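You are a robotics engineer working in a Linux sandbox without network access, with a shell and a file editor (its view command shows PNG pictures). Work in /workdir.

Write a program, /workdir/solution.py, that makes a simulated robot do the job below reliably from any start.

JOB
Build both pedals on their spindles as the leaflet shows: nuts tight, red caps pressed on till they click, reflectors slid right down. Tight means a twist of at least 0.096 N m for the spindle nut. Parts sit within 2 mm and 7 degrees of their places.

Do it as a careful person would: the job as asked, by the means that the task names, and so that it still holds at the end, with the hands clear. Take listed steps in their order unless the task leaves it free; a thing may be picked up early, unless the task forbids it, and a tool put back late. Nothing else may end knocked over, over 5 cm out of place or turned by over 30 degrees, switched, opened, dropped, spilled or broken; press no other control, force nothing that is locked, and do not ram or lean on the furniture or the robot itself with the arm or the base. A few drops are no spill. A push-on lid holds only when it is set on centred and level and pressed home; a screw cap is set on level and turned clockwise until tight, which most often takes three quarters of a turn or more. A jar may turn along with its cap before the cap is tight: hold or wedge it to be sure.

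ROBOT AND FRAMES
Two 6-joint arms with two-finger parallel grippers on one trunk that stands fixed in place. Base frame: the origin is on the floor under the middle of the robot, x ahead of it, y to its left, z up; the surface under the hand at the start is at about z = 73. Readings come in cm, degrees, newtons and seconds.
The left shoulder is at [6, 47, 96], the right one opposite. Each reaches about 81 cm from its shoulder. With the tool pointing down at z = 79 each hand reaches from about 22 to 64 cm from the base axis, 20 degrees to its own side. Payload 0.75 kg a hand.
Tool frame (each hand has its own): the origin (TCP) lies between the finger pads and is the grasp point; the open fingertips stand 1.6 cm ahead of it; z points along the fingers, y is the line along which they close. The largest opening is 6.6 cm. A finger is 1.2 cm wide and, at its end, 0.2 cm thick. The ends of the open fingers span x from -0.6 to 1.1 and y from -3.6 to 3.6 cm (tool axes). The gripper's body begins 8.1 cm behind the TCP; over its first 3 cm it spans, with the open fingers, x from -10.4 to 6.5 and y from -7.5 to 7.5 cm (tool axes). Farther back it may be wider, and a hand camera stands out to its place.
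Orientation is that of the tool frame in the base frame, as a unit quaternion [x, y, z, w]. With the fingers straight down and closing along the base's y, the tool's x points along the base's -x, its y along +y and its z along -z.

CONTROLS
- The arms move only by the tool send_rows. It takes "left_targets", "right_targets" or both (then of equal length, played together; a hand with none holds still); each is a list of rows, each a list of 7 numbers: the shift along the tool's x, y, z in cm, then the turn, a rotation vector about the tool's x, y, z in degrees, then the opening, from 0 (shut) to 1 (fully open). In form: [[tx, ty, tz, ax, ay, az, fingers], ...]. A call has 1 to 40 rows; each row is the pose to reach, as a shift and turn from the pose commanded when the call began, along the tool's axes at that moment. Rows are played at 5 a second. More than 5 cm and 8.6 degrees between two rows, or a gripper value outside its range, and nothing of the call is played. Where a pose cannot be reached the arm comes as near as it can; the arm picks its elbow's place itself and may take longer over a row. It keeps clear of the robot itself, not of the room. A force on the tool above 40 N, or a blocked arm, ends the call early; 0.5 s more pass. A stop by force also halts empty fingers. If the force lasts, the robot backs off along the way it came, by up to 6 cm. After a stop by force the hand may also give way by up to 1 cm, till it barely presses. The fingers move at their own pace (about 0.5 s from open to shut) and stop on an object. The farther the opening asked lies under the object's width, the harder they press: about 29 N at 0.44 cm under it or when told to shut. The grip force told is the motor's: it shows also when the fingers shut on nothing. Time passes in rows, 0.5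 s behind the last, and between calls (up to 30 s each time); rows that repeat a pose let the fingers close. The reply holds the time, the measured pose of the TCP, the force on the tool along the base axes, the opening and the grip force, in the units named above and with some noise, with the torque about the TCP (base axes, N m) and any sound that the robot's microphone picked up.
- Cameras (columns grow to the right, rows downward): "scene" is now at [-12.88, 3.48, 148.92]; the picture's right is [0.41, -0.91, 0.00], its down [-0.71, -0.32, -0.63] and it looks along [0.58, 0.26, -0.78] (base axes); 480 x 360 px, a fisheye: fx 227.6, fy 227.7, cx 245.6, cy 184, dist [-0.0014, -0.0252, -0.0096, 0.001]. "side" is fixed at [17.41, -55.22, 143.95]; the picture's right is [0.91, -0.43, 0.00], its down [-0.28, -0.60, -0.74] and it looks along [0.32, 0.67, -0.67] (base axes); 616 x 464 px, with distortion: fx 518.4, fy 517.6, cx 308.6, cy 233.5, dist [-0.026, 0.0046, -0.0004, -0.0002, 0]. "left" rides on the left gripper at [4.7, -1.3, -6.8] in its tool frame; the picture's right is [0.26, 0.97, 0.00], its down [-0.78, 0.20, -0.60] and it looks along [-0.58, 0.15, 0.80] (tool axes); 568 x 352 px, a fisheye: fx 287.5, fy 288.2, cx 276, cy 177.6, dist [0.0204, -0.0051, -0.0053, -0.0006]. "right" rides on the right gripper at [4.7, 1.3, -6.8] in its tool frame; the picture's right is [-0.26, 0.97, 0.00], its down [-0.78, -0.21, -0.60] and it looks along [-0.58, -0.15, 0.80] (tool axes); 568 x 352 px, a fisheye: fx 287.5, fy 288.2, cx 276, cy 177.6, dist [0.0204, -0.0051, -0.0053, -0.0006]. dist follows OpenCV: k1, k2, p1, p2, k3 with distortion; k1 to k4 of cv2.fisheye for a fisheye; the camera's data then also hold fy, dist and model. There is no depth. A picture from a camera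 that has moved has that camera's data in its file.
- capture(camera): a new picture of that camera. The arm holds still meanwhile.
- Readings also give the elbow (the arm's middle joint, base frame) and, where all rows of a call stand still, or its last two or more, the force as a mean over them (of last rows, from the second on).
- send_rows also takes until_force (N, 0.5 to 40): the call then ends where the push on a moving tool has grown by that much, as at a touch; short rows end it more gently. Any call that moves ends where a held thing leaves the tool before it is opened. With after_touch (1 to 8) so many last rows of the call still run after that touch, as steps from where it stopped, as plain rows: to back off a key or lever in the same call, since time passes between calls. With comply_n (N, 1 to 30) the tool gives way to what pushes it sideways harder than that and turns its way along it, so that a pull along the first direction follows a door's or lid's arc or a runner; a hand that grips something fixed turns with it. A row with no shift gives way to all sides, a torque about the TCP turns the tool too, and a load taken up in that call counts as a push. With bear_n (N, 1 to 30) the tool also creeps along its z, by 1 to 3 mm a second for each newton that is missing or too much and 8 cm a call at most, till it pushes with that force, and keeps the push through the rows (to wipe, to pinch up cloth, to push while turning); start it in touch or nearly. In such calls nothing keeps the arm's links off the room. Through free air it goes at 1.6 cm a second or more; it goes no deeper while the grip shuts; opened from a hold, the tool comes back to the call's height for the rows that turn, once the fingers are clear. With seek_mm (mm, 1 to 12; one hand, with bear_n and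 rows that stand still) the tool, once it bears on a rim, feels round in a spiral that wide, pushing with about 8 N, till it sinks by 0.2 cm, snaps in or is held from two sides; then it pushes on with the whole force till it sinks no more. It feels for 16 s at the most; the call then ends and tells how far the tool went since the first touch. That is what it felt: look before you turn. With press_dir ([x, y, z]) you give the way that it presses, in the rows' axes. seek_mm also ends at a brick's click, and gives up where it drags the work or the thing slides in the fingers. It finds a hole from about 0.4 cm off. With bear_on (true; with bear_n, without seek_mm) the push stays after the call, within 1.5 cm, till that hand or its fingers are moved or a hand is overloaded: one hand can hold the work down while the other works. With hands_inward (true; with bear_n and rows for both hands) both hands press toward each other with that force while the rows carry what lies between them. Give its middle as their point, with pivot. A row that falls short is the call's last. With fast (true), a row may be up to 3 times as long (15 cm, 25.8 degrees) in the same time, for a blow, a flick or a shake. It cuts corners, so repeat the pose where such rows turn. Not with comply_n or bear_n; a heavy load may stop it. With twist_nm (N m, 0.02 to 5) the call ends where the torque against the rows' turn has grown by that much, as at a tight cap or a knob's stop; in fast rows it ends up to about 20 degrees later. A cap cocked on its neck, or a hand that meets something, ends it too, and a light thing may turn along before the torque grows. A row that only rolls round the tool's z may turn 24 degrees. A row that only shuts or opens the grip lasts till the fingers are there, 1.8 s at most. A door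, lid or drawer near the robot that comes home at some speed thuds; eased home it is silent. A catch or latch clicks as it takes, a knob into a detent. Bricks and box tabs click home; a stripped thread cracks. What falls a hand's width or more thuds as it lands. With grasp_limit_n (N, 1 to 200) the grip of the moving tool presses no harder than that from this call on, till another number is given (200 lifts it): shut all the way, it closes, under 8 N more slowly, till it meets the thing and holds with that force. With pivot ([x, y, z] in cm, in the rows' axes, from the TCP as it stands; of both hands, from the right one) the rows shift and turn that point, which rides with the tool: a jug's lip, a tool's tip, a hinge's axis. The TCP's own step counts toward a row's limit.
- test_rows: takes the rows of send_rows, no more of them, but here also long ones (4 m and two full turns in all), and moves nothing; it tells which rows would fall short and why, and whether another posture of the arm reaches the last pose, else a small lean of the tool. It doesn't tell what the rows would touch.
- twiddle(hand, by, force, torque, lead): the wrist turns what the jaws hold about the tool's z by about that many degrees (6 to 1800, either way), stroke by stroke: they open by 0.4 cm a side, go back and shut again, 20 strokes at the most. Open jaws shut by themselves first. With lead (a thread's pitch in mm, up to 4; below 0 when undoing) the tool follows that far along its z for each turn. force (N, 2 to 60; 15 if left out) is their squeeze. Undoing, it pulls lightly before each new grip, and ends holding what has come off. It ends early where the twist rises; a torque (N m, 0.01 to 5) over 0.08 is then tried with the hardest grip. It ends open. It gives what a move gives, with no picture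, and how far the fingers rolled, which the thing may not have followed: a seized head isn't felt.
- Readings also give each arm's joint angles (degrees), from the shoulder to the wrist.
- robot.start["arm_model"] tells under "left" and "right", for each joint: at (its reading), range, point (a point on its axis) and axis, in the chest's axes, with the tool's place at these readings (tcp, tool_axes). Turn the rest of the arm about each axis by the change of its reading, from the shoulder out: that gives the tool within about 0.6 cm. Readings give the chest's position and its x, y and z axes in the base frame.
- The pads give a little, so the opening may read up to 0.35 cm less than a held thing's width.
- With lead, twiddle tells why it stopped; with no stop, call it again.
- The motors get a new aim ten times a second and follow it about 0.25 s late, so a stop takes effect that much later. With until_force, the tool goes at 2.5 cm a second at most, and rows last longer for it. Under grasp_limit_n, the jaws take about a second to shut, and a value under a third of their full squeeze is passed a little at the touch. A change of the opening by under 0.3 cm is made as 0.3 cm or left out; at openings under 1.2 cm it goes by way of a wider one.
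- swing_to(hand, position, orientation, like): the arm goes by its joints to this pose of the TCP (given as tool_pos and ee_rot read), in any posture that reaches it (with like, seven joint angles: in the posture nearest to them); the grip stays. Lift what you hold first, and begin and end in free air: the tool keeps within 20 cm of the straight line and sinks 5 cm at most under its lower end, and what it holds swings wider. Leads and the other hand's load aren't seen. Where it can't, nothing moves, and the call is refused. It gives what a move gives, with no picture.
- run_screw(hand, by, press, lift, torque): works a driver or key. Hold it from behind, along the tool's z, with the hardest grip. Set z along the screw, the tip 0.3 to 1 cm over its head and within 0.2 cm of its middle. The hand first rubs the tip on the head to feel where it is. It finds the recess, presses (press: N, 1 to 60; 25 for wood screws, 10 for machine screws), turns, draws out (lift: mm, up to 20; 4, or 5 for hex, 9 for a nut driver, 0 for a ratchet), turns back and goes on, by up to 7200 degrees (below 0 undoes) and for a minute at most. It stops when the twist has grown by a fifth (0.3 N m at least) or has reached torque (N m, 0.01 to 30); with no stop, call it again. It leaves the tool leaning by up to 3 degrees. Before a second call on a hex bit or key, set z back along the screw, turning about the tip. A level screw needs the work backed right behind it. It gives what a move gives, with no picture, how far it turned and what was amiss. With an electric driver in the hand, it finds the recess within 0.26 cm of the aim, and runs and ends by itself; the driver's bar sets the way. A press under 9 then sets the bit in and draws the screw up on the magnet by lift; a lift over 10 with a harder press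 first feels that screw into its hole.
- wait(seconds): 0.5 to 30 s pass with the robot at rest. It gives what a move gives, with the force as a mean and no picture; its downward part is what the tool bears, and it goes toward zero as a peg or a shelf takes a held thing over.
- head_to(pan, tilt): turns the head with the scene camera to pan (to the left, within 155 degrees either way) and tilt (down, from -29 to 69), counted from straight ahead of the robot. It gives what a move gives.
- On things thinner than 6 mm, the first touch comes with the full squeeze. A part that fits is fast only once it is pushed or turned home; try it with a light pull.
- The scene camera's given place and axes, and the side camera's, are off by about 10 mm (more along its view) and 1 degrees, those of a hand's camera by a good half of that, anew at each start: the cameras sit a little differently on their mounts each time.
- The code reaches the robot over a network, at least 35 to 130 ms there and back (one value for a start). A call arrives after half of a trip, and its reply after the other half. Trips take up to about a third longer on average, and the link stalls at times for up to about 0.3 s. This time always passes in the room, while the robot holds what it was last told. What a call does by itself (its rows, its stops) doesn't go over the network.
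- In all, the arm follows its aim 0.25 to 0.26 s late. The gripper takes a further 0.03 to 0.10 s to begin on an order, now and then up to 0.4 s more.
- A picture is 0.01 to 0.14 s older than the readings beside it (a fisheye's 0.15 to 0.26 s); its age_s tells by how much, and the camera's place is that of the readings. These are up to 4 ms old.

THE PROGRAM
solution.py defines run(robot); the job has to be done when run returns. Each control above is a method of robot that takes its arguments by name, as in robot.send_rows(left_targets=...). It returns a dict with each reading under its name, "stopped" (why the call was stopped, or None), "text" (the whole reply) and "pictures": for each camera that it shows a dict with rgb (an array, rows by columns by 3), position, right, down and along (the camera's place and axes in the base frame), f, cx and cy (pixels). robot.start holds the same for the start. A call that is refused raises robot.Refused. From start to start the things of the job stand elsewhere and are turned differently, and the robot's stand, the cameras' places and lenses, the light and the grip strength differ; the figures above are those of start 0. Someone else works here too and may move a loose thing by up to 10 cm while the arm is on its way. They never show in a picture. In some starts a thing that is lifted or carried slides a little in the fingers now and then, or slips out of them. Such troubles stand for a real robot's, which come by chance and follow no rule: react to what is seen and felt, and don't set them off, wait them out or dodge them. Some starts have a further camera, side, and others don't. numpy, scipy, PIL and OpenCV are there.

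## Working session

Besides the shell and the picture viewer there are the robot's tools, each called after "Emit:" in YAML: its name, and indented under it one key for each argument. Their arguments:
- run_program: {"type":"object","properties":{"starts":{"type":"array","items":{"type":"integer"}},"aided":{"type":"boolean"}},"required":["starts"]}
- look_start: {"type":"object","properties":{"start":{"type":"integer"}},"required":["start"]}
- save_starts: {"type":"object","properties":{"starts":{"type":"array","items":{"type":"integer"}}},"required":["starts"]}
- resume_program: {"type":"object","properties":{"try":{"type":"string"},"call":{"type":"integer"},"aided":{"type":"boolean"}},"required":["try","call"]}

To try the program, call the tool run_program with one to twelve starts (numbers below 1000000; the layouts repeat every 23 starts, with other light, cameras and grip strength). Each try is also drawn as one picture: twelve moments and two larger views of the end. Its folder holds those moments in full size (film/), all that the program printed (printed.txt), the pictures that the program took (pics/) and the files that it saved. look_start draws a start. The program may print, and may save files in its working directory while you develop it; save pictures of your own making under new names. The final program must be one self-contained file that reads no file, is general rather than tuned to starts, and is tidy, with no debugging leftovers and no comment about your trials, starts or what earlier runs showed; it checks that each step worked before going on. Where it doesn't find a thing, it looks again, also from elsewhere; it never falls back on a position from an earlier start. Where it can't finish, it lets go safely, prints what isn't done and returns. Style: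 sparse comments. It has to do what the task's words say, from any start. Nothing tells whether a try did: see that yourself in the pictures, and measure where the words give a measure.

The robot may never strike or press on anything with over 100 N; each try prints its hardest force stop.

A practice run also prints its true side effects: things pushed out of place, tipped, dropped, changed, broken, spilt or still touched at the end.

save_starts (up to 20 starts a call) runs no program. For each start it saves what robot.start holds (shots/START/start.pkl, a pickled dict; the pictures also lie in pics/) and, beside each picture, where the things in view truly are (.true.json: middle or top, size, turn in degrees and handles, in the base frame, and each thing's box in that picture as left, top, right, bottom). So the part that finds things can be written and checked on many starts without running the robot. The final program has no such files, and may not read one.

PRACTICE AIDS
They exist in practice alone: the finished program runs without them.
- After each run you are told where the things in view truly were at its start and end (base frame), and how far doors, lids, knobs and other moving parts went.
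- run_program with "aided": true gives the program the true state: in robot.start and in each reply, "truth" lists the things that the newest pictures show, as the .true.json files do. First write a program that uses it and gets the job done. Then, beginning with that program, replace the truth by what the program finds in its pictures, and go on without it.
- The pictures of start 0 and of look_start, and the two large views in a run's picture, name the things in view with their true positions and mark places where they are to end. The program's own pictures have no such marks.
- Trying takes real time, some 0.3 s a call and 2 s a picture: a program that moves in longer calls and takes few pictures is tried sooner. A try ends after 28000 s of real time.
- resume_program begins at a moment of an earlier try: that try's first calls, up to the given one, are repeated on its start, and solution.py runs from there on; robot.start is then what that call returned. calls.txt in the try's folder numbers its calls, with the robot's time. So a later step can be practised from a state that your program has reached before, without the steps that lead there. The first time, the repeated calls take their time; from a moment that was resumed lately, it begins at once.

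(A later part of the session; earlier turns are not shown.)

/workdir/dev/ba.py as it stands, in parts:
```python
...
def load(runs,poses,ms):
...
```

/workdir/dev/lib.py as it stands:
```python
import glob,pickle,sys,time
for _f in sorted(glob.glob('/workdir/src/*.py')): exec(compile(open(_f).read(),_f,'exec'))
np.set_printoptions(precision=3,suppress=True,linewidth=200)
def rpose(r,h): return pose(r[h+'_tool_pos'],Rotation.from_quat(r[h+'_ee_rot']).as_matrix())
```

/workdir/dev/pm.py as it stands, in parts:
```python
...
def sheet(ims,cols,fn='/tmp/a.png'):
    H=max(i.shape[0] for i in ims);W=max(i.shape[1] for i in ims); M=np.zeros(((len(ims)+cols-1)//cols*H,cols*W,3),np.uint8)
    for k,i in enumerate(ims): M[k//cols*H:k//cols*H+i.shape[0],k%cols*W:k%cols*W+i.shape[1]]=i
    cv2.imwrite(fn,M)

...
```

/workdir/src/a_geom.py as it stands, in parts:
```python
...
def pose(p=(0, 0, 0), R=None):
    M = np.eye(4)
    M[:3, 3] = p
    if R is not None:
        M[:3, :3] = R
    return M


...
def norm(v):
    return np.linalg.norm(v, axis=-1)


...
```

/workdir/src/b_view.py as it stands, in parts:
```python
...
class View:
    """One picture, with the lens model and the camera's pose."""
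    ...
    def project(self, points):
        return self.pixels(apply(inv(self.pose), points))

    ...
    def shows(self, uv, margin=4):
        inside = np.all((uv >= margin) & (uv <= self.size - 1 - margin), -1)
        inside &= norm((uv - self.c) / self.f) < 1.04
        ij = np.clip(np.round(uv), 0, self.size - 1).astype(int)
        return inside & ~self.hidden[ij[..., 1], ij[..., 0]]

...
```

View /workdir/runs/039_start0/film.png

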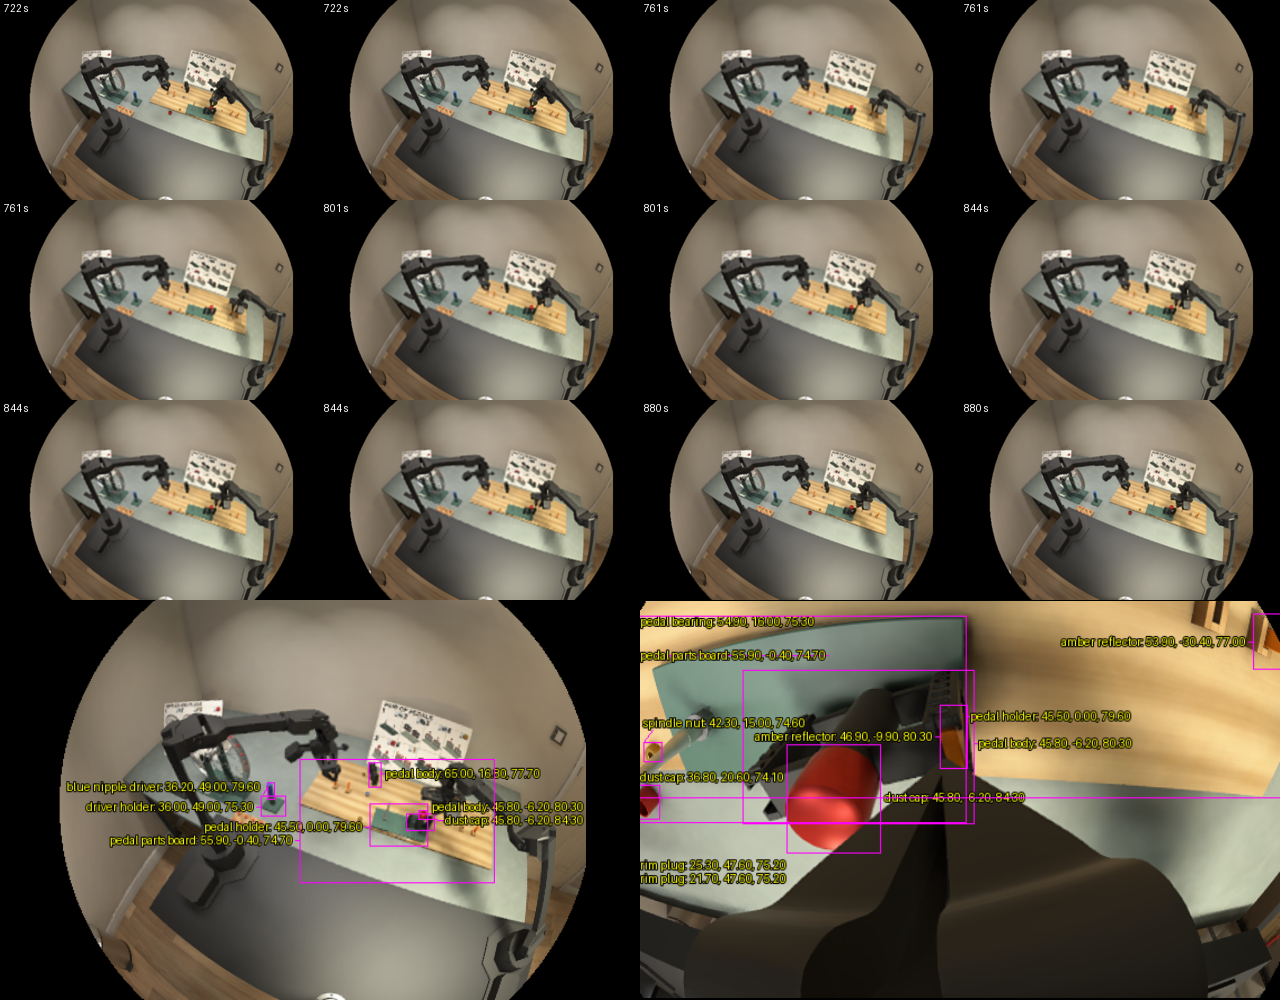

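```bash
cd /workdir/dev; cat > show41c.py <<'E'
from pm import *
ims=[]
def crop(s,name,cond,n=8):
    L,st=pickle.load(open(f'/workdir/runs/041_start{s}/log.pkl','rb'))
    t=[t for t in L[0][4] if t['name']==name and cond(t)][0]; print(s,t)
    out=[]
    for i,e in enumerate(L[1:]):
        v=View(e[3]); uv=v.project(np.array(t['centre'])); d=norm(np.array(t['centre'])-v.pose[:3,3])
        if not v.shows(uv,20): continue
        T=v.tone; x0,y0=np.clip(uv.astype(int)-45,0,v.size-90); W=T[y0:y0+90,x0:x0+90]
        sc=cv2.GaussianBlur(W[...,0] if 'cap' in name else W[...,1],(0,0),3); y,x=np.unravel_index(sc.argmax(),sc.shape)
        if sc.max()<(1.2 if 'cap' in name else 0.65): continue
        x0,y0=np.clip([x0+x-26,y0+y-26],0,v.size-52); out.append((d,cv2.resize(e[3]['rgb'][y0:y0+52,x0:x0+52,::-1],None,fx=3,fy=3,interpolation=cv2.INTER_CUBIC)))
    out=[o[1] for o in sorted(out,key=lambda o:o[0])[:n]]; ims.extend(out+[np.zeros((156,156,3),np.uint8)]*(n-len(out)))
crop(4,'spindle nut',lambda t:t['tilt']>3); crop(12,'spindle nut',lambda t:t['tilt']>3); crop(22,'spindle nut',lambda t:t['tilt']>3); crop(17,'spindle nut',lambda t:t['centre'][0]>45)
crop(2,'dust cap',lambda t:t['tilt']>3); crop(14,'dust cap',lambda t:t['tilt']>3); crop(4,'dust cap',lambda t:t['centre'][1]>3)
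sheet(ims,8)
E
python show41c.py
```

```text
4 {'name': 'spindle nut', 'centre': [40.5, -10.7, 73.9], 'size': [1.8, 1.8, 0.9], 'yaw': 90.0, 'tilt': 90, 'foot_top_z': [72.7, 75.1]}
12 {'name': 'spindle nut', 'centre': [39.7, 19.1, 73.9], 'size': [1.8, 1.8, 0.9], 'yaw': 92.0, 'tilt': 90, 'foot_top_z': [72.6, 75.1]}
22 {'name': 'spindle nut', 'centre': [40.2, 14.8, 73.9], 'size': [1.8, 1.8, 0.9], 'yaw': -88.0, 'tilt': 51, 'foot_top_z': [72.8, 75.0]}
17 {'name': 'spindle nut', 'centre': [48.3, 5.9, 74.6], 'size': [1.8, 1.8, 0.9], 'yaw': -109.0, 'tilt': 0, 'foot_top_z': [74.2, 75.1]}
2 {'name': 'dust cap', 'centre': [39.4, -17.0, 74.6], 'size': [2.6, 2.6, 2.2], 'yaw': -49.0, 'tilt': 28, 'foot_top_z': [72.7, 76.5]}
14 {'name': 'dust cap', 'centre': [36.5, 14.1, 74.1], 'size': [2.6, 2.6, 2.2], 'yaw': 97.0, 'tilt': 180, 'foot_top_z': [73.0, 75.2]}
4 {'name': 'dust cap', 'centre': [37.0, 22.8, 74.1], 'size': [2.6, 2.6, 2.2], 'yaw': -77.0, 'tilt': 0, 'foot_top_z': [73.0, 75.2]}
```

View /tmp/a.png

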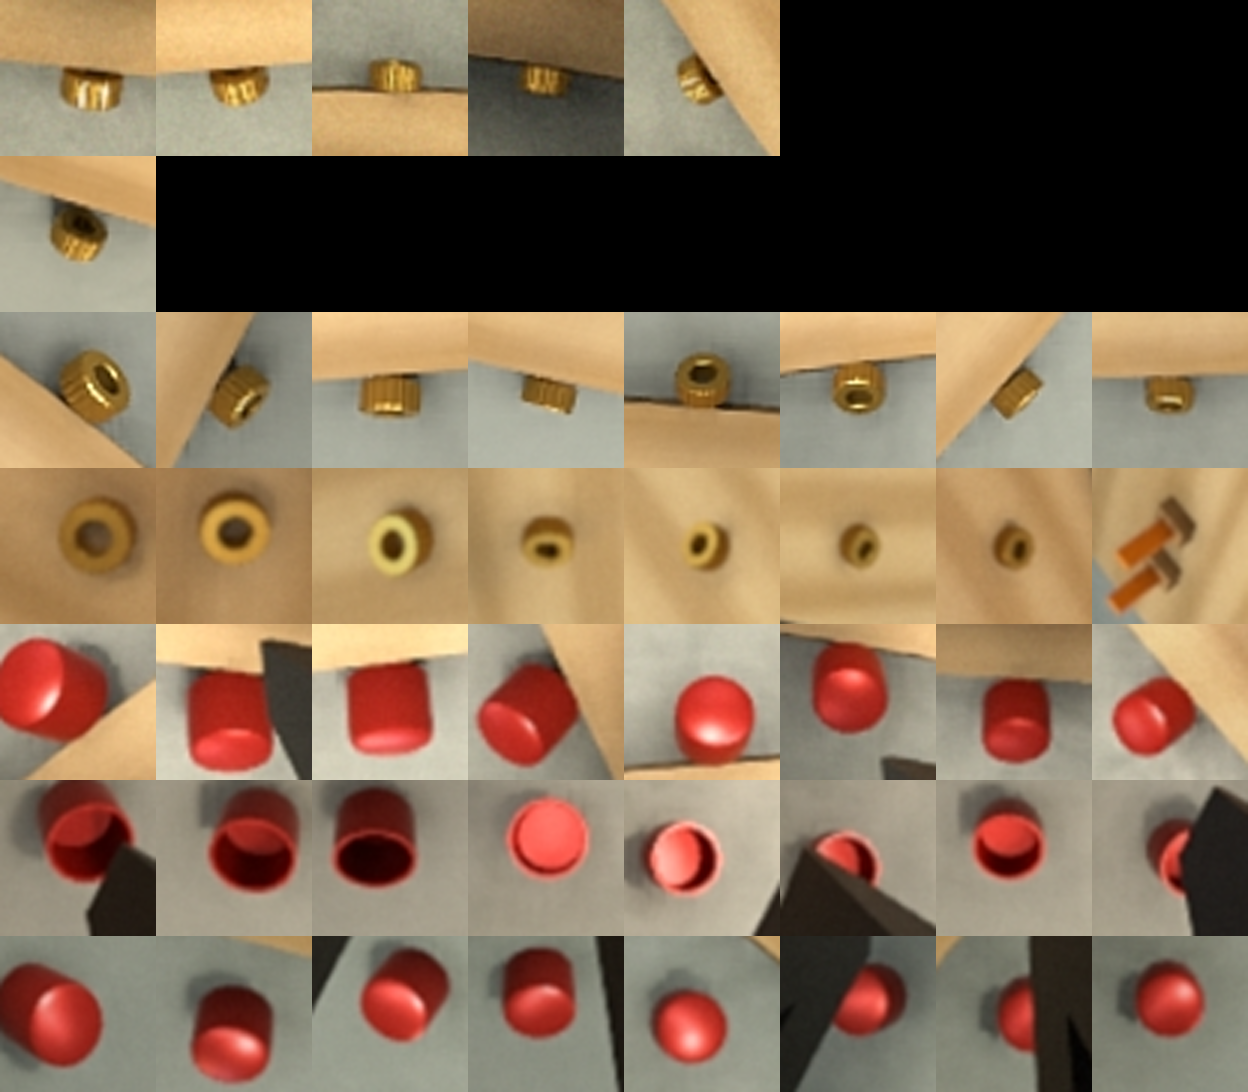

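```bash
cd /workdir/runs; for n in 027 028 030 034 035 036 038 040; do echo "== $n"; tail -n +3 ${n}_start0/solution.py; done
```

```text
== 027
def run(robot):
    robot,b=setup(robot)
    def HG(arm,tl): return pose((0,arm.side*SPINDLE_Y,0))@pinch(2.0,-arm.side*60,tl,True)@pose((0,0,.5))
    for arm in b.arms:
        arm.sync(); s=-arm.side
        def P(p,daz,tilt,flip): p=np.multiply(p,[1,s,1]); return pose(p,aim(radial(arm,p)+daz*s,tilt,flip))
        go(arm,P((-14,-18,22),25,25,True)); print('cal',b.calibrate(arm)); arm.opening=1
        for p,daz,tilt in (((-6,-15,19),20,35),((-2,-14,19),25,40)):
            go(arm,P(p,daz,tilt,True)); look(b,arm,'survey')
        G=HG(arm,38); arm.opening=3.2/OPENING
        A=G@pose((0,0,-5)); print('room',hand_clearance(G,3.2,b.things),effort(arm,[G,A,pose((-14,0,0))@HG(arm,24)])); go(arm,up(A,8)); line(arm,A,2); look(b,arm,'pre'); line(arm,G,1); arm.settle(G,.1,tries=4); arm.jaws(0); log(b,arm,'spindle')
    b.steady.remove(b.holder); want=np.array([-14.5,-b.O[1],0])
    fs=np.linspace(0,1,21)[1:]
    for part in np.split(fs,4):
        both(b,[[a.joints(pose(want*f)@HG(a,38-14*f),0) for f in part] for a in b.arms],.7); b.arms[1].play([b.arms[1].command]*2); f=part[-1]
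        b.arms[0].read(b.arms[1].reply); b.snap(b.arms[1]); print(f,[((a.tool()[:3,3]-HG(a,38-14*f)[:3,3]).round(1),a.force) for a in b.arms],htruth(b))
    b.holder.pose=pose(np.mean([(a.tool()[:3,3]-HG(a,24)[:3,3])*[1,1,0] for a in b.arms],0))
    for arm in b.arms:
        arm.rest(2); arm.jaws(3.2); line(arm,arm.tool()@pose((0,0,-5)),1.5); line(arm,up(arm.tool(),11),3)
        look(b,arm,'moved',[b.holder],(1,1,.01,.05,.05,5)); print(htruth(b))
    arm=b.arms[0]; p=np.array([-20,25,22]); go(arm,pose(p,aim(radial(arm,p)-25,10,True)))
    b.steady.append(b.holder); checkpoint(b,'moved')
== 028
def run(robot):
    robot,b=restore(robot,'moved'); b.O=b.O-[.6,0,0]; arm=b.arms[1]; S=spindle(b,-1)
    t=near(b,'body',(6,-15,0)); tilt,flip,d1,d2=choose(b,arm,t,6.0,S+[0,0,SEAT],9,4.5,azs=heading(t.pose[:,0])+np.array([-15,-8,0,8,15,165,180,195]))
    az=radial(arm,t.at)+d1
    pick2(b,arm,t,lambda:pose(t.at)@pinch(6.0,az,tilt,flip),4.5,hover=1.5)
    line(arm,up(arm.tool(),3),1.5); look(b,arm,'lifted',[t],(.1,.1,.05,2,2,2)); print(truth(b,'body',t.at))
    goal=over(b,arm,S+[0,0,SEAT],d2)
    transit(b,arm,up(goal,9)@inv(arm.grip),19.5); align(b,arm,goal,8.6,(.05,.05,.02,1,1,2)); print(truth(b,'body',t.at),S)
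    print(peck(b,arm,goal,0.1,14,.4)); look(b,arm,'down',[t],(.1,.1,.1,2,2,2)); print(truth(b,'body',t.at))
    release(b,arm,4.5,4); look(b,arm,'released',[t],(.2,.2,.2,2,2,5)); print(truth(b,'body',t.at))
    checkpoint(b,'m_body')
    t=near(b,'bearing',(-3,-16.5,1)); az=radial(arm,t.at)+25
    tilt=next(tl for tl in range(0,30,2) if effort(arm,[pose(t.at)@pinch(z,az,tl,True) for z in (0,4)])<2); print('tilt',tilt)
    pick2(b,arm,t,lambda:pose(t.at)@pinch(0,az,tilt,True),3.6)
    line(arm,up(arm.tool(),3),1.5); look(b,arm,'lifted',[t],(.1,.1,.05,1,1,2)); print(truth(b,'bearing',t.at))
    goal=over(b,arm,S+[0,0,9.0],25)
    transit(b,arm,up(goal,2.6)@inv(arm.grip),15); align(b,arm,goal,2.3,(.05,.05,.02,1,1,2)); print(truth(b,'bearing',t.at),truth(b,'body',S))
    b.goal=goal; checkpoint(b,'m_hoverb')
== 030
def run(robot):
    robot,b=restore(robot,'m_hoverb'); arm=b.arms[1]; t=arm.held; goal=pose((-.17,0,0))@b.goal; robot.n=238
    arm.read(robot.wait(seconds=.5)); arm.opening=2.8/OPENING; arm.sync(); arm.jaws(2.8); arm.held=None; c=goal[:3,3]+[0,-.04,0]
    line(arm,up(arm.tool(),2.5),.5); arm.jaws(1.0); R=arm.tool()[:3,:3]; P=np.array([.45,0,1.6])
    def at(z): return pose(np.r_[c[:2],z]-R@P,R)
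    def Z(): return apply(arm.tool(),P)[2]
    def see(tag):
        b.snap(arm); T=truth(b,'bearing',c); print(robot.n,tag,(apply(arm.tool(),P)-c).round(2),arm.width,np.round(arm.reply.get('right_mean force',arm.force),1),T[0],T[4:],truth(b,'body',c)[::4]); return T[5][0]
    arm.settle(at(11.5),.05,P,.15,10); see('hover')
    for i in range(3): arm.nudge(at(Z()-.25),P,np.zeros(6))
    for F in (4,8,12,16,20,24,28,32):
        arm.follow([arm.q+np.array([0,.1,0,0,0,0])],.3,load=arm.strain(np.array([0,0,-F]),apply(arm.tool(),P))); arm.play([arm.command]*3); z=see(f'push{F}')
        if z<9.3: break
    arm.settle(at(Z()+.5),.2,P,.15,3); see('end')
== 034
def run(robot):
    robot,b=restore(robot,'m_hovern'); arm=b.arms[1]; t=arm.held; goal=pose((-.08,0,0))@b.goal; P=arm.grip[:3,3]
    def see(tag,snap=True):
        if snap: b.snap(arm)
        T=truth(b,'nut',t.at); print(robot.n,tag,round(arm.q[5]),round((arm.command-arm.q)[5],2),(apply(arm.tool(),(0,0,1.6))-goal[:3,3]).round(2),arm.width,np.round(arm.reply.get('right_mean force',arm.force),1),arm.reply['right_moment'][2],T[0],T[2],T[5],truth(b,'body',t.at)[2]); return T[5][0]
    arm.settle(up(goal,1.3)@inv(arm.grip),.04,P,.15,8); see('hover')
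    sink(b,arm,goal,0.1,stepz=.25); z=see('sunk'); arm.held=None
    def roll(to,**k):
        q=arm.command.copy(); q[5]=to; n=int(abs(to-arm.command[5])/22)+1
        return arm.play(list(np.linspace(arm.command,q,n+1)[1:]),**k)
    for i in range(6):
        arm.jaws(2.8); roll(-170); M=arm.tool(); M=pose(np.r_[goal[:2,3],z+.25+1.6],swing(M[:3,2],-EZ)@M[:3,:3]); arm.settle(M,.08,(0,0,1.6),.15,4); arm.jaws(0); see('grip',False)
        for to in (-60,55,170):
            roll(to); z=see('roll')
== 035
def run(robot):
    robot,b=restore(robot,'m_hovern'); arm=b.arms[1]; t=arm.held; goal=pose((-.08,0,0))@b.goal; robot.n=396; arm.held=None
    arm.read(robot.wait(seconds=.5)); arm.opening=2.8/OPENING; arm.sync(); z=9.8; t.pose[:3,3]=goal[:3,3]
    def see(tag,snap=True):
        if snap: b.snap(arm)
        T=truth(b,'nut',t.at); print(robot.n,tag,round(arm.q[5]),round((arm.command-arm.q)[5],2),(apply(arm.tool(),(0,0,1.6))-goal[:3,3]).round(2),arm.width,arm.reply['right_moment'][2],T[2],T[5],truth(b,'body',t.at)[2],htruth(b)); return T[5][0]
    def roll(to,per=22,**k):
        q=arm.command.copy(); q[5]=to; n=int(abs(to-arm.command[5])/per)+1
        return arm.play(list(np.linspace(arm.command,q,n+1)[1:]),**k)
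    arm.jaws(2.8); roll(-170); M=arm.tool(); M=pose(np.r_[goal[:2,3],z+.25+1.6],swing(M[:3,2],-EZ)@M[:3,:3]); arm.settle(M,.08,(0,0,1.6),.15,4); arm.jaws(0); see('grip',False)
    for to in range(-150,171,20):
        roll(to,8); see('roll')
        if arm.command[5]-arm.q[5]>1.5: 
            arm.play([arm.command]*5); see('hold')
    arm.jaws(3); line(arm,up(arm.tool(),2),1); look(b,arm,'tight'); see('end'); t.pose[2,3]=9.8; b.goal=goal; checkpoint(b,'m_nut')
== 036
def run(robot):
    robot,b=restore(robot,'m_nut'); arm=b.arms[1]; old=b.holder.pose.copy(); b.holder.pose=pose((-12.55,.55,0),rz(2.2)); S=spindle(b,-1)
    body=near(b,'body',S); body.pose=pose(S+[0,0,SEAT],rz(124))
    for k,z in (('bearing',9.2),('nut',9.8)): near(b,k,S+[0,0,z]).pose=pose(S+[0,0,z])
    def see(tag,kind,p):
        b.snap(arm); T=truth(b,kind,p); print(robot.n,tag,arm.tool()[:3,3].round(2),arm.width,np.round(arm.reply.get('right_mean force',arm.force),1),arm.reply['right_moment'][2],T,truth(b,'body',S)[:3]); return T[5][0]
    arm.opening=4/OPENING; G=pose(S+[0,0,8.3+1.6],aim(124+180,0,True)); go(arm,up(G,5)); look(b,arm,'over',[b.holder],(.3,.3,.01,.05,.05,2)); S=spindle(b,-1); G=pose(S+[0,0,8.3+1.6],aim(124+180,0,True))
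    line(arm,G,1); arm.settle(G,.08,tries=4); arm.jaws(0); see('hub','body',S)
    for a in (-8,-16,-24,-32): go(arm,pose(G[:3,3],rz(a)@G[:3,:3]),2); see('spin','body',S)
    arm.jaws(4); line(arm,up(arm.tool(),4),1.5); body.pose=pose(S+[0,0,SEAT],rz(92)); look(b,arm,'spun',[body],(.1,.1,.02,.1,.1,5))
    t=near(b,'cap',(-17,-23,0)); az=radial(arm,t.at)+25
    pick2(b,arm,t,lambda:pose(t.at)@pinch(1.0,az,0,True),4.2,force=15)
    line(arm,up(arm.tool(),3),1.5); look(b,arm,'lifted',[t],(.1,.1,.05,1,1,2)); print(truth(b,'cap',t.at),arm.grip[:3,3])
    R=aim(radial(arm,S)+25,0,True); goal=pose(S+[0,0,9.05],R@arm.grip[:3,:3]); P=arm.grip[:3,3]
    transit(b,arm,up(goal,2.5)@inv(arm.grip),17); align(b,arm,goal,2.2,(.05,.05,.02,1,1,2)); see('hover','cap',t.at)
    b.goal=goal; checkpoint(b,'m_hoverc')
    sink(b,arm,goal,0.05,stepz=.25); see('sunk','cap',t.at); arm.jaws(3.8); arm.held=None; line(arm,up(arm.tool(),2.5),1); arm.jaws(.8); see('free','cap',t.at)
    P=np.array([.45,0,1.6])
    def at(z): return pose(np.r_[S[:2],z]-R@P,R)
    def Z(): return apply(arm.tool(),P)[2]
    arm.settle(at(t.at[2]+2.5),.05,P,.15,10)
    for i in range(2): arm.nudge(at(Z()-.25),P,np.zeros(6))
    for F in (4,8,12,16,20,24,27):
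        arm.follow([arm.q+np.array([0,.1,0,0,0,0])],.3,load=arm.strain(np.array([0,0,-F]),apply(arm.tool(),P))); arm.play([arm.command]*3); z=see(f'push{F}','cap',t.at)
    arm.settle(at(Z()+1.5),.2,P,.15,3); arm.jaws(4); look(b,arm,'capped'); see('end','cap',t.at); t.pose[2,3]=z; checkpoint(b,'m_cap')
== 038
def run(robot):
    robot,b=restore(robot,'m_cap'); arm=b.arms[1]; S=spindle(b,-1); body=near(b,'body',S); body.pose=pose((-12.2,-5.6,2.6),rz(107)); arm.jaws(6.6)
    line(arm,up(arm.tool(),3),1.5); t=near(b,'reflector',(-4,-24.5,0)); t2=near(b,'reflector',(-4,-30,0))
    for az,tl,tt in ((60,5,t),(110,5,t),(-70,0,t),(-110,0,t)):
        R=aim(az,tl,True); M=pose(tt.at+[0,0,8.5],R)
        if arm.joints(M) is None: print('no',az); continue
        go(arm,up(M,5)); go(arm,M,2); look(b,arm,'refl',[tt]); go(arm,up(M,5))
    pick2(b,arm,t,lambda:pose(t.at)@pinch(4.2,0,0,True),2.4)
    line(arm,up(arm.tool(),3),1); look(b,arm,'lifted',[t],(.1,.1,.05,1,1,2)); print(truth(b,'reflector',t.at),arm.grip[:3,3])
    def goal_(): return pose(apply(body.pose,(-SLOT_X,0,6.1)),rz(heading(body.pose[:,0])+180))
    goal=goal_(); print(heading((goal@inv(arm.grip))[:3,0]))
    transit(b,arm,up(goal,1.2)@inv(arm.grip),18)
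    for i in range(2):
        look(b,arm,'align',[body],(.1,.1,.02,.1,.1,1)); b.fit(t,[body.matches[0].view],(.1,.1,.03,1,1,1)); arm.grip=inv(arm.tool())@t.pose; goal=goal_()
        print(arm.settle(up(goal,.35)@inv(arm.grip),.04,arm.grip[:3,3],.15),(foot(arm)-goal[:3,3]).round(2))
    look(b,arm,'align',[body,t],(.05,.05,.02,.5,.5,1)); print(truth(b,'reflector',t.at),truth(b,'body',S)); b.goal=goal=goal_(); checkpoint(b,'m_hoverr')
    print(peck(b,arm,goal,-1,14,.25)); look(b,arm,'in'); print(truth(b,'reflector',t.at))
    sink(b,arm,goal,-3.8,stepz=.4); look(b,arm,'in'); print(truth(b,'reflector',t.at))
    release(b,arm,2.4,2); look(b,arm,'free'); print(truth(b,'reflector',t.at)); checkpoint(b,'m_refl')
== 040
def run(robot):
    robot,b=restore(robot,'m_body'); arm=b.arms[1]; S=spindle(b,-1); body=near(b,'body',S); S=S+[-.05,-.05,0]
    def see(tag):
        b.snap(arm); T=truth(b,'body',S); print(robot.n,tag,(apply(arm.tool(),P)-S).round(2),arm.width,np.round(arm.reply.get('right_mean force',arm.force),1),arm.reply['right_moment'][2],T[0][:2],T[2],T[4],T[5][0]); return T[5][0]
    P=np.array([0,0,1.6]); arm.opening=4/OPENING
    def G(z,a,off=(0,0)): return pose(S+[*off,z+5.5+1.6],aim(a+180,0,True))
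    line(arm,up(arm.tool(),3),2); go(arm,G(7,121)); look(b,arm,'over'); line(arm,G(2.6,121),1); arm.settle(G(2.6,121),.08,tries=4); arm.jaws(0); see('hub')
    for a in (110,100,90): go(arm,G(2.6,a),2); see('spin')
    for k,off in enumerate(((.12,0),(0,.12),(-.12,0),(0,-.12),(.2,.2))):
        line(arm,G(6,90),1); arm.settle(G(5.6,90,off),.05,P,tries=4); see('up')
        for z in (5.3,5.0): arm.nudge(G(z,90,off),P,np.zeros(6))
        see('low'); arm.jaws(3.4); z=see('released')
        if z>2.8:
            arm.jaws(0); arm.jaws(3.4); z=see('regrip')
        line(arm,G(z,90),1); arm.jaws(0)
```

```bash
cd /workdir/runs; head -c 3500 030_start0/printed.txt; echo; echo ======; tail -c 3000 035_start0/printed.txt
```

```text
249 hover [ 0.01 -0.12  2.63] 1.02 [-2.2 -4.  -0.4] [-13.3, -5.9, 10.8] (3, [10.4, 11.1]) ([-13.3, -5.8, 6.1], 0)
255 push4 [-0.01 -0.05  2.07] 1.04 [-1.1 -1.2  7.5] [-13.3, -5.9, 10.8] (2, [10.4, 11.1]) ([-13.3, -5.8, 6.1], 0)
258 push8 [ 0.03 -0.03  2.01] 1.04 [-5.  -5.1  8.4] [-13.3, -5.9, 10.8] (1, [10.4, 11.1]) ([-13.3, -5.8, 6.1], 0)
261 push12 [ 0.06 -0.05  1.95] 1.04 [ 2.3  2.8 16.5] [-13.3, -5.9, 10.7] (1, [10.4, 11.0]) ([-13.3, -5.8, 6.1], 0)
264 push16 [ 0.04 -0.06  1.91] 1.04 [ 3.3  3.6 18.3] [-13.3, -5.9, 10.7] (1, [10.3, 11.0]) ([-13.3, -5.8, 6.1], 0)
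267 push20 [ 0.02 -0.06  1.67] 1.04 [ 7.   7.8 21.6] [-13.3, -5.9, 10.4] (1, [10.1, 10.7]) ([-13.3, -5.8, 6.1], 0)
270 push24 [ 0.04 -0.09  1.32] 1.04 [ 6.4  6.9 22.4] [-13.3, -5.9, 10.1] (1, [9.7, 10.4]) ([-13.3, -5.8, 6.1], 0)
273 push28 [ 0.02 -0.09  0.88] 1.04 [12.  13.5 25.2] [-13.3, -5.9, 9.6] (2, [9.3, 10.0]) ([-13.3, -5.8, 6.1], 0)
   # 274 send_rows ['stops so far: 1, the hardest at 40 N', 'stopped in row 4 (right hand): the force on the tool passed its limit at 40 N (the readings are from after the stop); the commanded pose is now the measured one']
right arm stopped: stopped in row 4 (right hand): the force on the tool passed its limit at 40 N (the readings are from after the stop); the commanded pose is now the measured one
   # 275 swing_to ['stops so far: 1, the hardest at 40 N']
   # 276 send_rows ['stops so far: 1, the hardest at 40 N']
277 push32 [0.07 0.01 0.85] 1.02 [6.3 6.9 0.5] [-13.3, -5.9, 9.5] (2, [9.2, 9.9]) ([-13.3, -5.9, 6.1], 0)
   # 278 send_rows ['stops so far: 1, the hardest at 40 N']
279 end [-0.04 -0.06  1.41] 1.02 [ -8.6 -10.2  -0.4] [-13.3, -5.9, 9.5] (2, [9.2, 9.9]) ([-13.3, -5.9, 6.1], 0)

======
401 grip -170 0.32 [0.07 0.04 0.33] 1.66 0.04 -136.0 [9.8, 10.7] 121.0 ([-13.2, 0.4, 5.4], -1.0, 0)
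403 roll -150 0.35 [ 0.06 -0.09  0.34] 1.66 0.0 -155.0 [9.8, 10.7] 121.0 ([-13.2, 0.4, 5.4], -1.0, 0)
405 roll -130 0.44 [ 0.08 -0.12  0.32] 1.66 0.04 -175.0 [9.8, 10.7] 121.0 ([-13.2, 0.4, 5.4], -1.0, 0)
407 roll -110 0.33 [ 0.09 -0.15  0.31] 1.66 0.06 166.0 [9.8, 10.7] 121.0 ([-13.2, 0.4, 5.4], -1.0, 0)
409 roll -90 0.29 [ 0.06 -0.17  0.31] 1.66 0.04 147.0 [9.8, 10.7] 121.0 ([-13.2, 0.4, 5.4], -1.0, 0)
411 roll -71 0.8 [ 0.05 -0.2   0.29] 1.66 0.11 128.0 [9.8, 10.7] 121.0 ([-13.2, 0.4, 5.4], -1.0, 0)
413 roll -51 1.04 [-0.01 -0.2   0.31] 1.66 0.17 110.0 [9.8, 10.7] 121.0 ([-13.1, 0.4, 5.4], -1.0, 0)
415 roll -31 0.67 [-0.03 -0.1   0.31] 1.64 0.1 102.0 [9.8, 10.7] 121.0 ([-13.1, 0.4, 5.4], -1.0, 0)
417 roll -11 1.33 [-0.06 -0.18  0.3 ] 1.66 0.28 96.0 [9.8, 10.7] 121.0 ([-13.1, 0.4, 5.4], -1.0, 0)
419 roll 8 1.66 [-0.22 -0.3   0.32] 1.64 0.28 95.0 [9.8, 10.7] 121.0 ([-13.1, 0.4, 5.4], -1.0, 0)
421 hold 9 0.66 [-0.15 -0.3   0.33] 1.6 0.02 96.0 [9.8, 10.7] 121.0 ([-13.0, 0.4, 5.4], 0.0, 0)
   # 422 send_rows ['stopped in row 3 (right hand): the held thing left the tool; the commanded pose is now the measured one']
right arm stopped: stopped in row 3 (right hand): the held thing left the tool; the commanded pose is now the measured one
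424 roll 29 0.05 [-0.13 -0.28  0.36] 0.0 -0.01 99.0 [9.8, 10.7] 124.0 ([-12.5, 0.5, 5.4], 2.0, 0)
426 roll 50 0.38 [-0.11 -0.2   0.61] 0.0 0.04 99.0 [9.8, 10.7] 124.0 ([-12.5, 0.5, 5.4], 2.0, 0)
428 roll 70 0.3 [-0.12 -0.21  0.56] 0.0 -0.03 99.0 [9.8, 10.7] 124.0 ([-12.5, 0.5, 5.4], 2.0, 0)
430 roll 90 0.19 [-0.08 -0.2   0.51] 0.0 0.01 99.0 [9.8, 10.7] 124.0 ([-12.5, 0.5, 5.4], 2.0, 0)
432 roll 109 0.76 [-0.11 -0.23  0.5 ] 0.0 0.0 99.0 [9.8, 10.7] 124.0 ([-12.5, 0.5, 5.4], 2.0, 0)
434 roll 129 0.64 [-0.16 -0.25  0.52] 0.0 0.01 99.0 [9.8, 10.7] 124.0 ([-12.5, 0.5, 5.4], 2.0, 0)
436 roll 149 0.61 [-0.23 -0.24  0.4 ] 0.0 0.03 99.0 [9.8, 10.7] 124.0 ([-12.5, 0.5, 5.4], 2.0, 0)
438 roll 170 0.29 [-0.44 -0.09  0.42] 0.0 0.04 99.0 [9.8, 10.7] 124.0 ([-12.5, 0.5, 5.4], 2.0, 0)
 442 LOOK 31 tight sup 0.37 [ 0.11 -0.07  0.16]
443 end 170 0.14 [-1.47  0.84  2.78] 3.0 -0.01 99.0 [9.8, 10.7] 124.0 ([-12.5, 0.5, 5.4], 2.0, 0)
CHECKPOINT m_nut call 443
```

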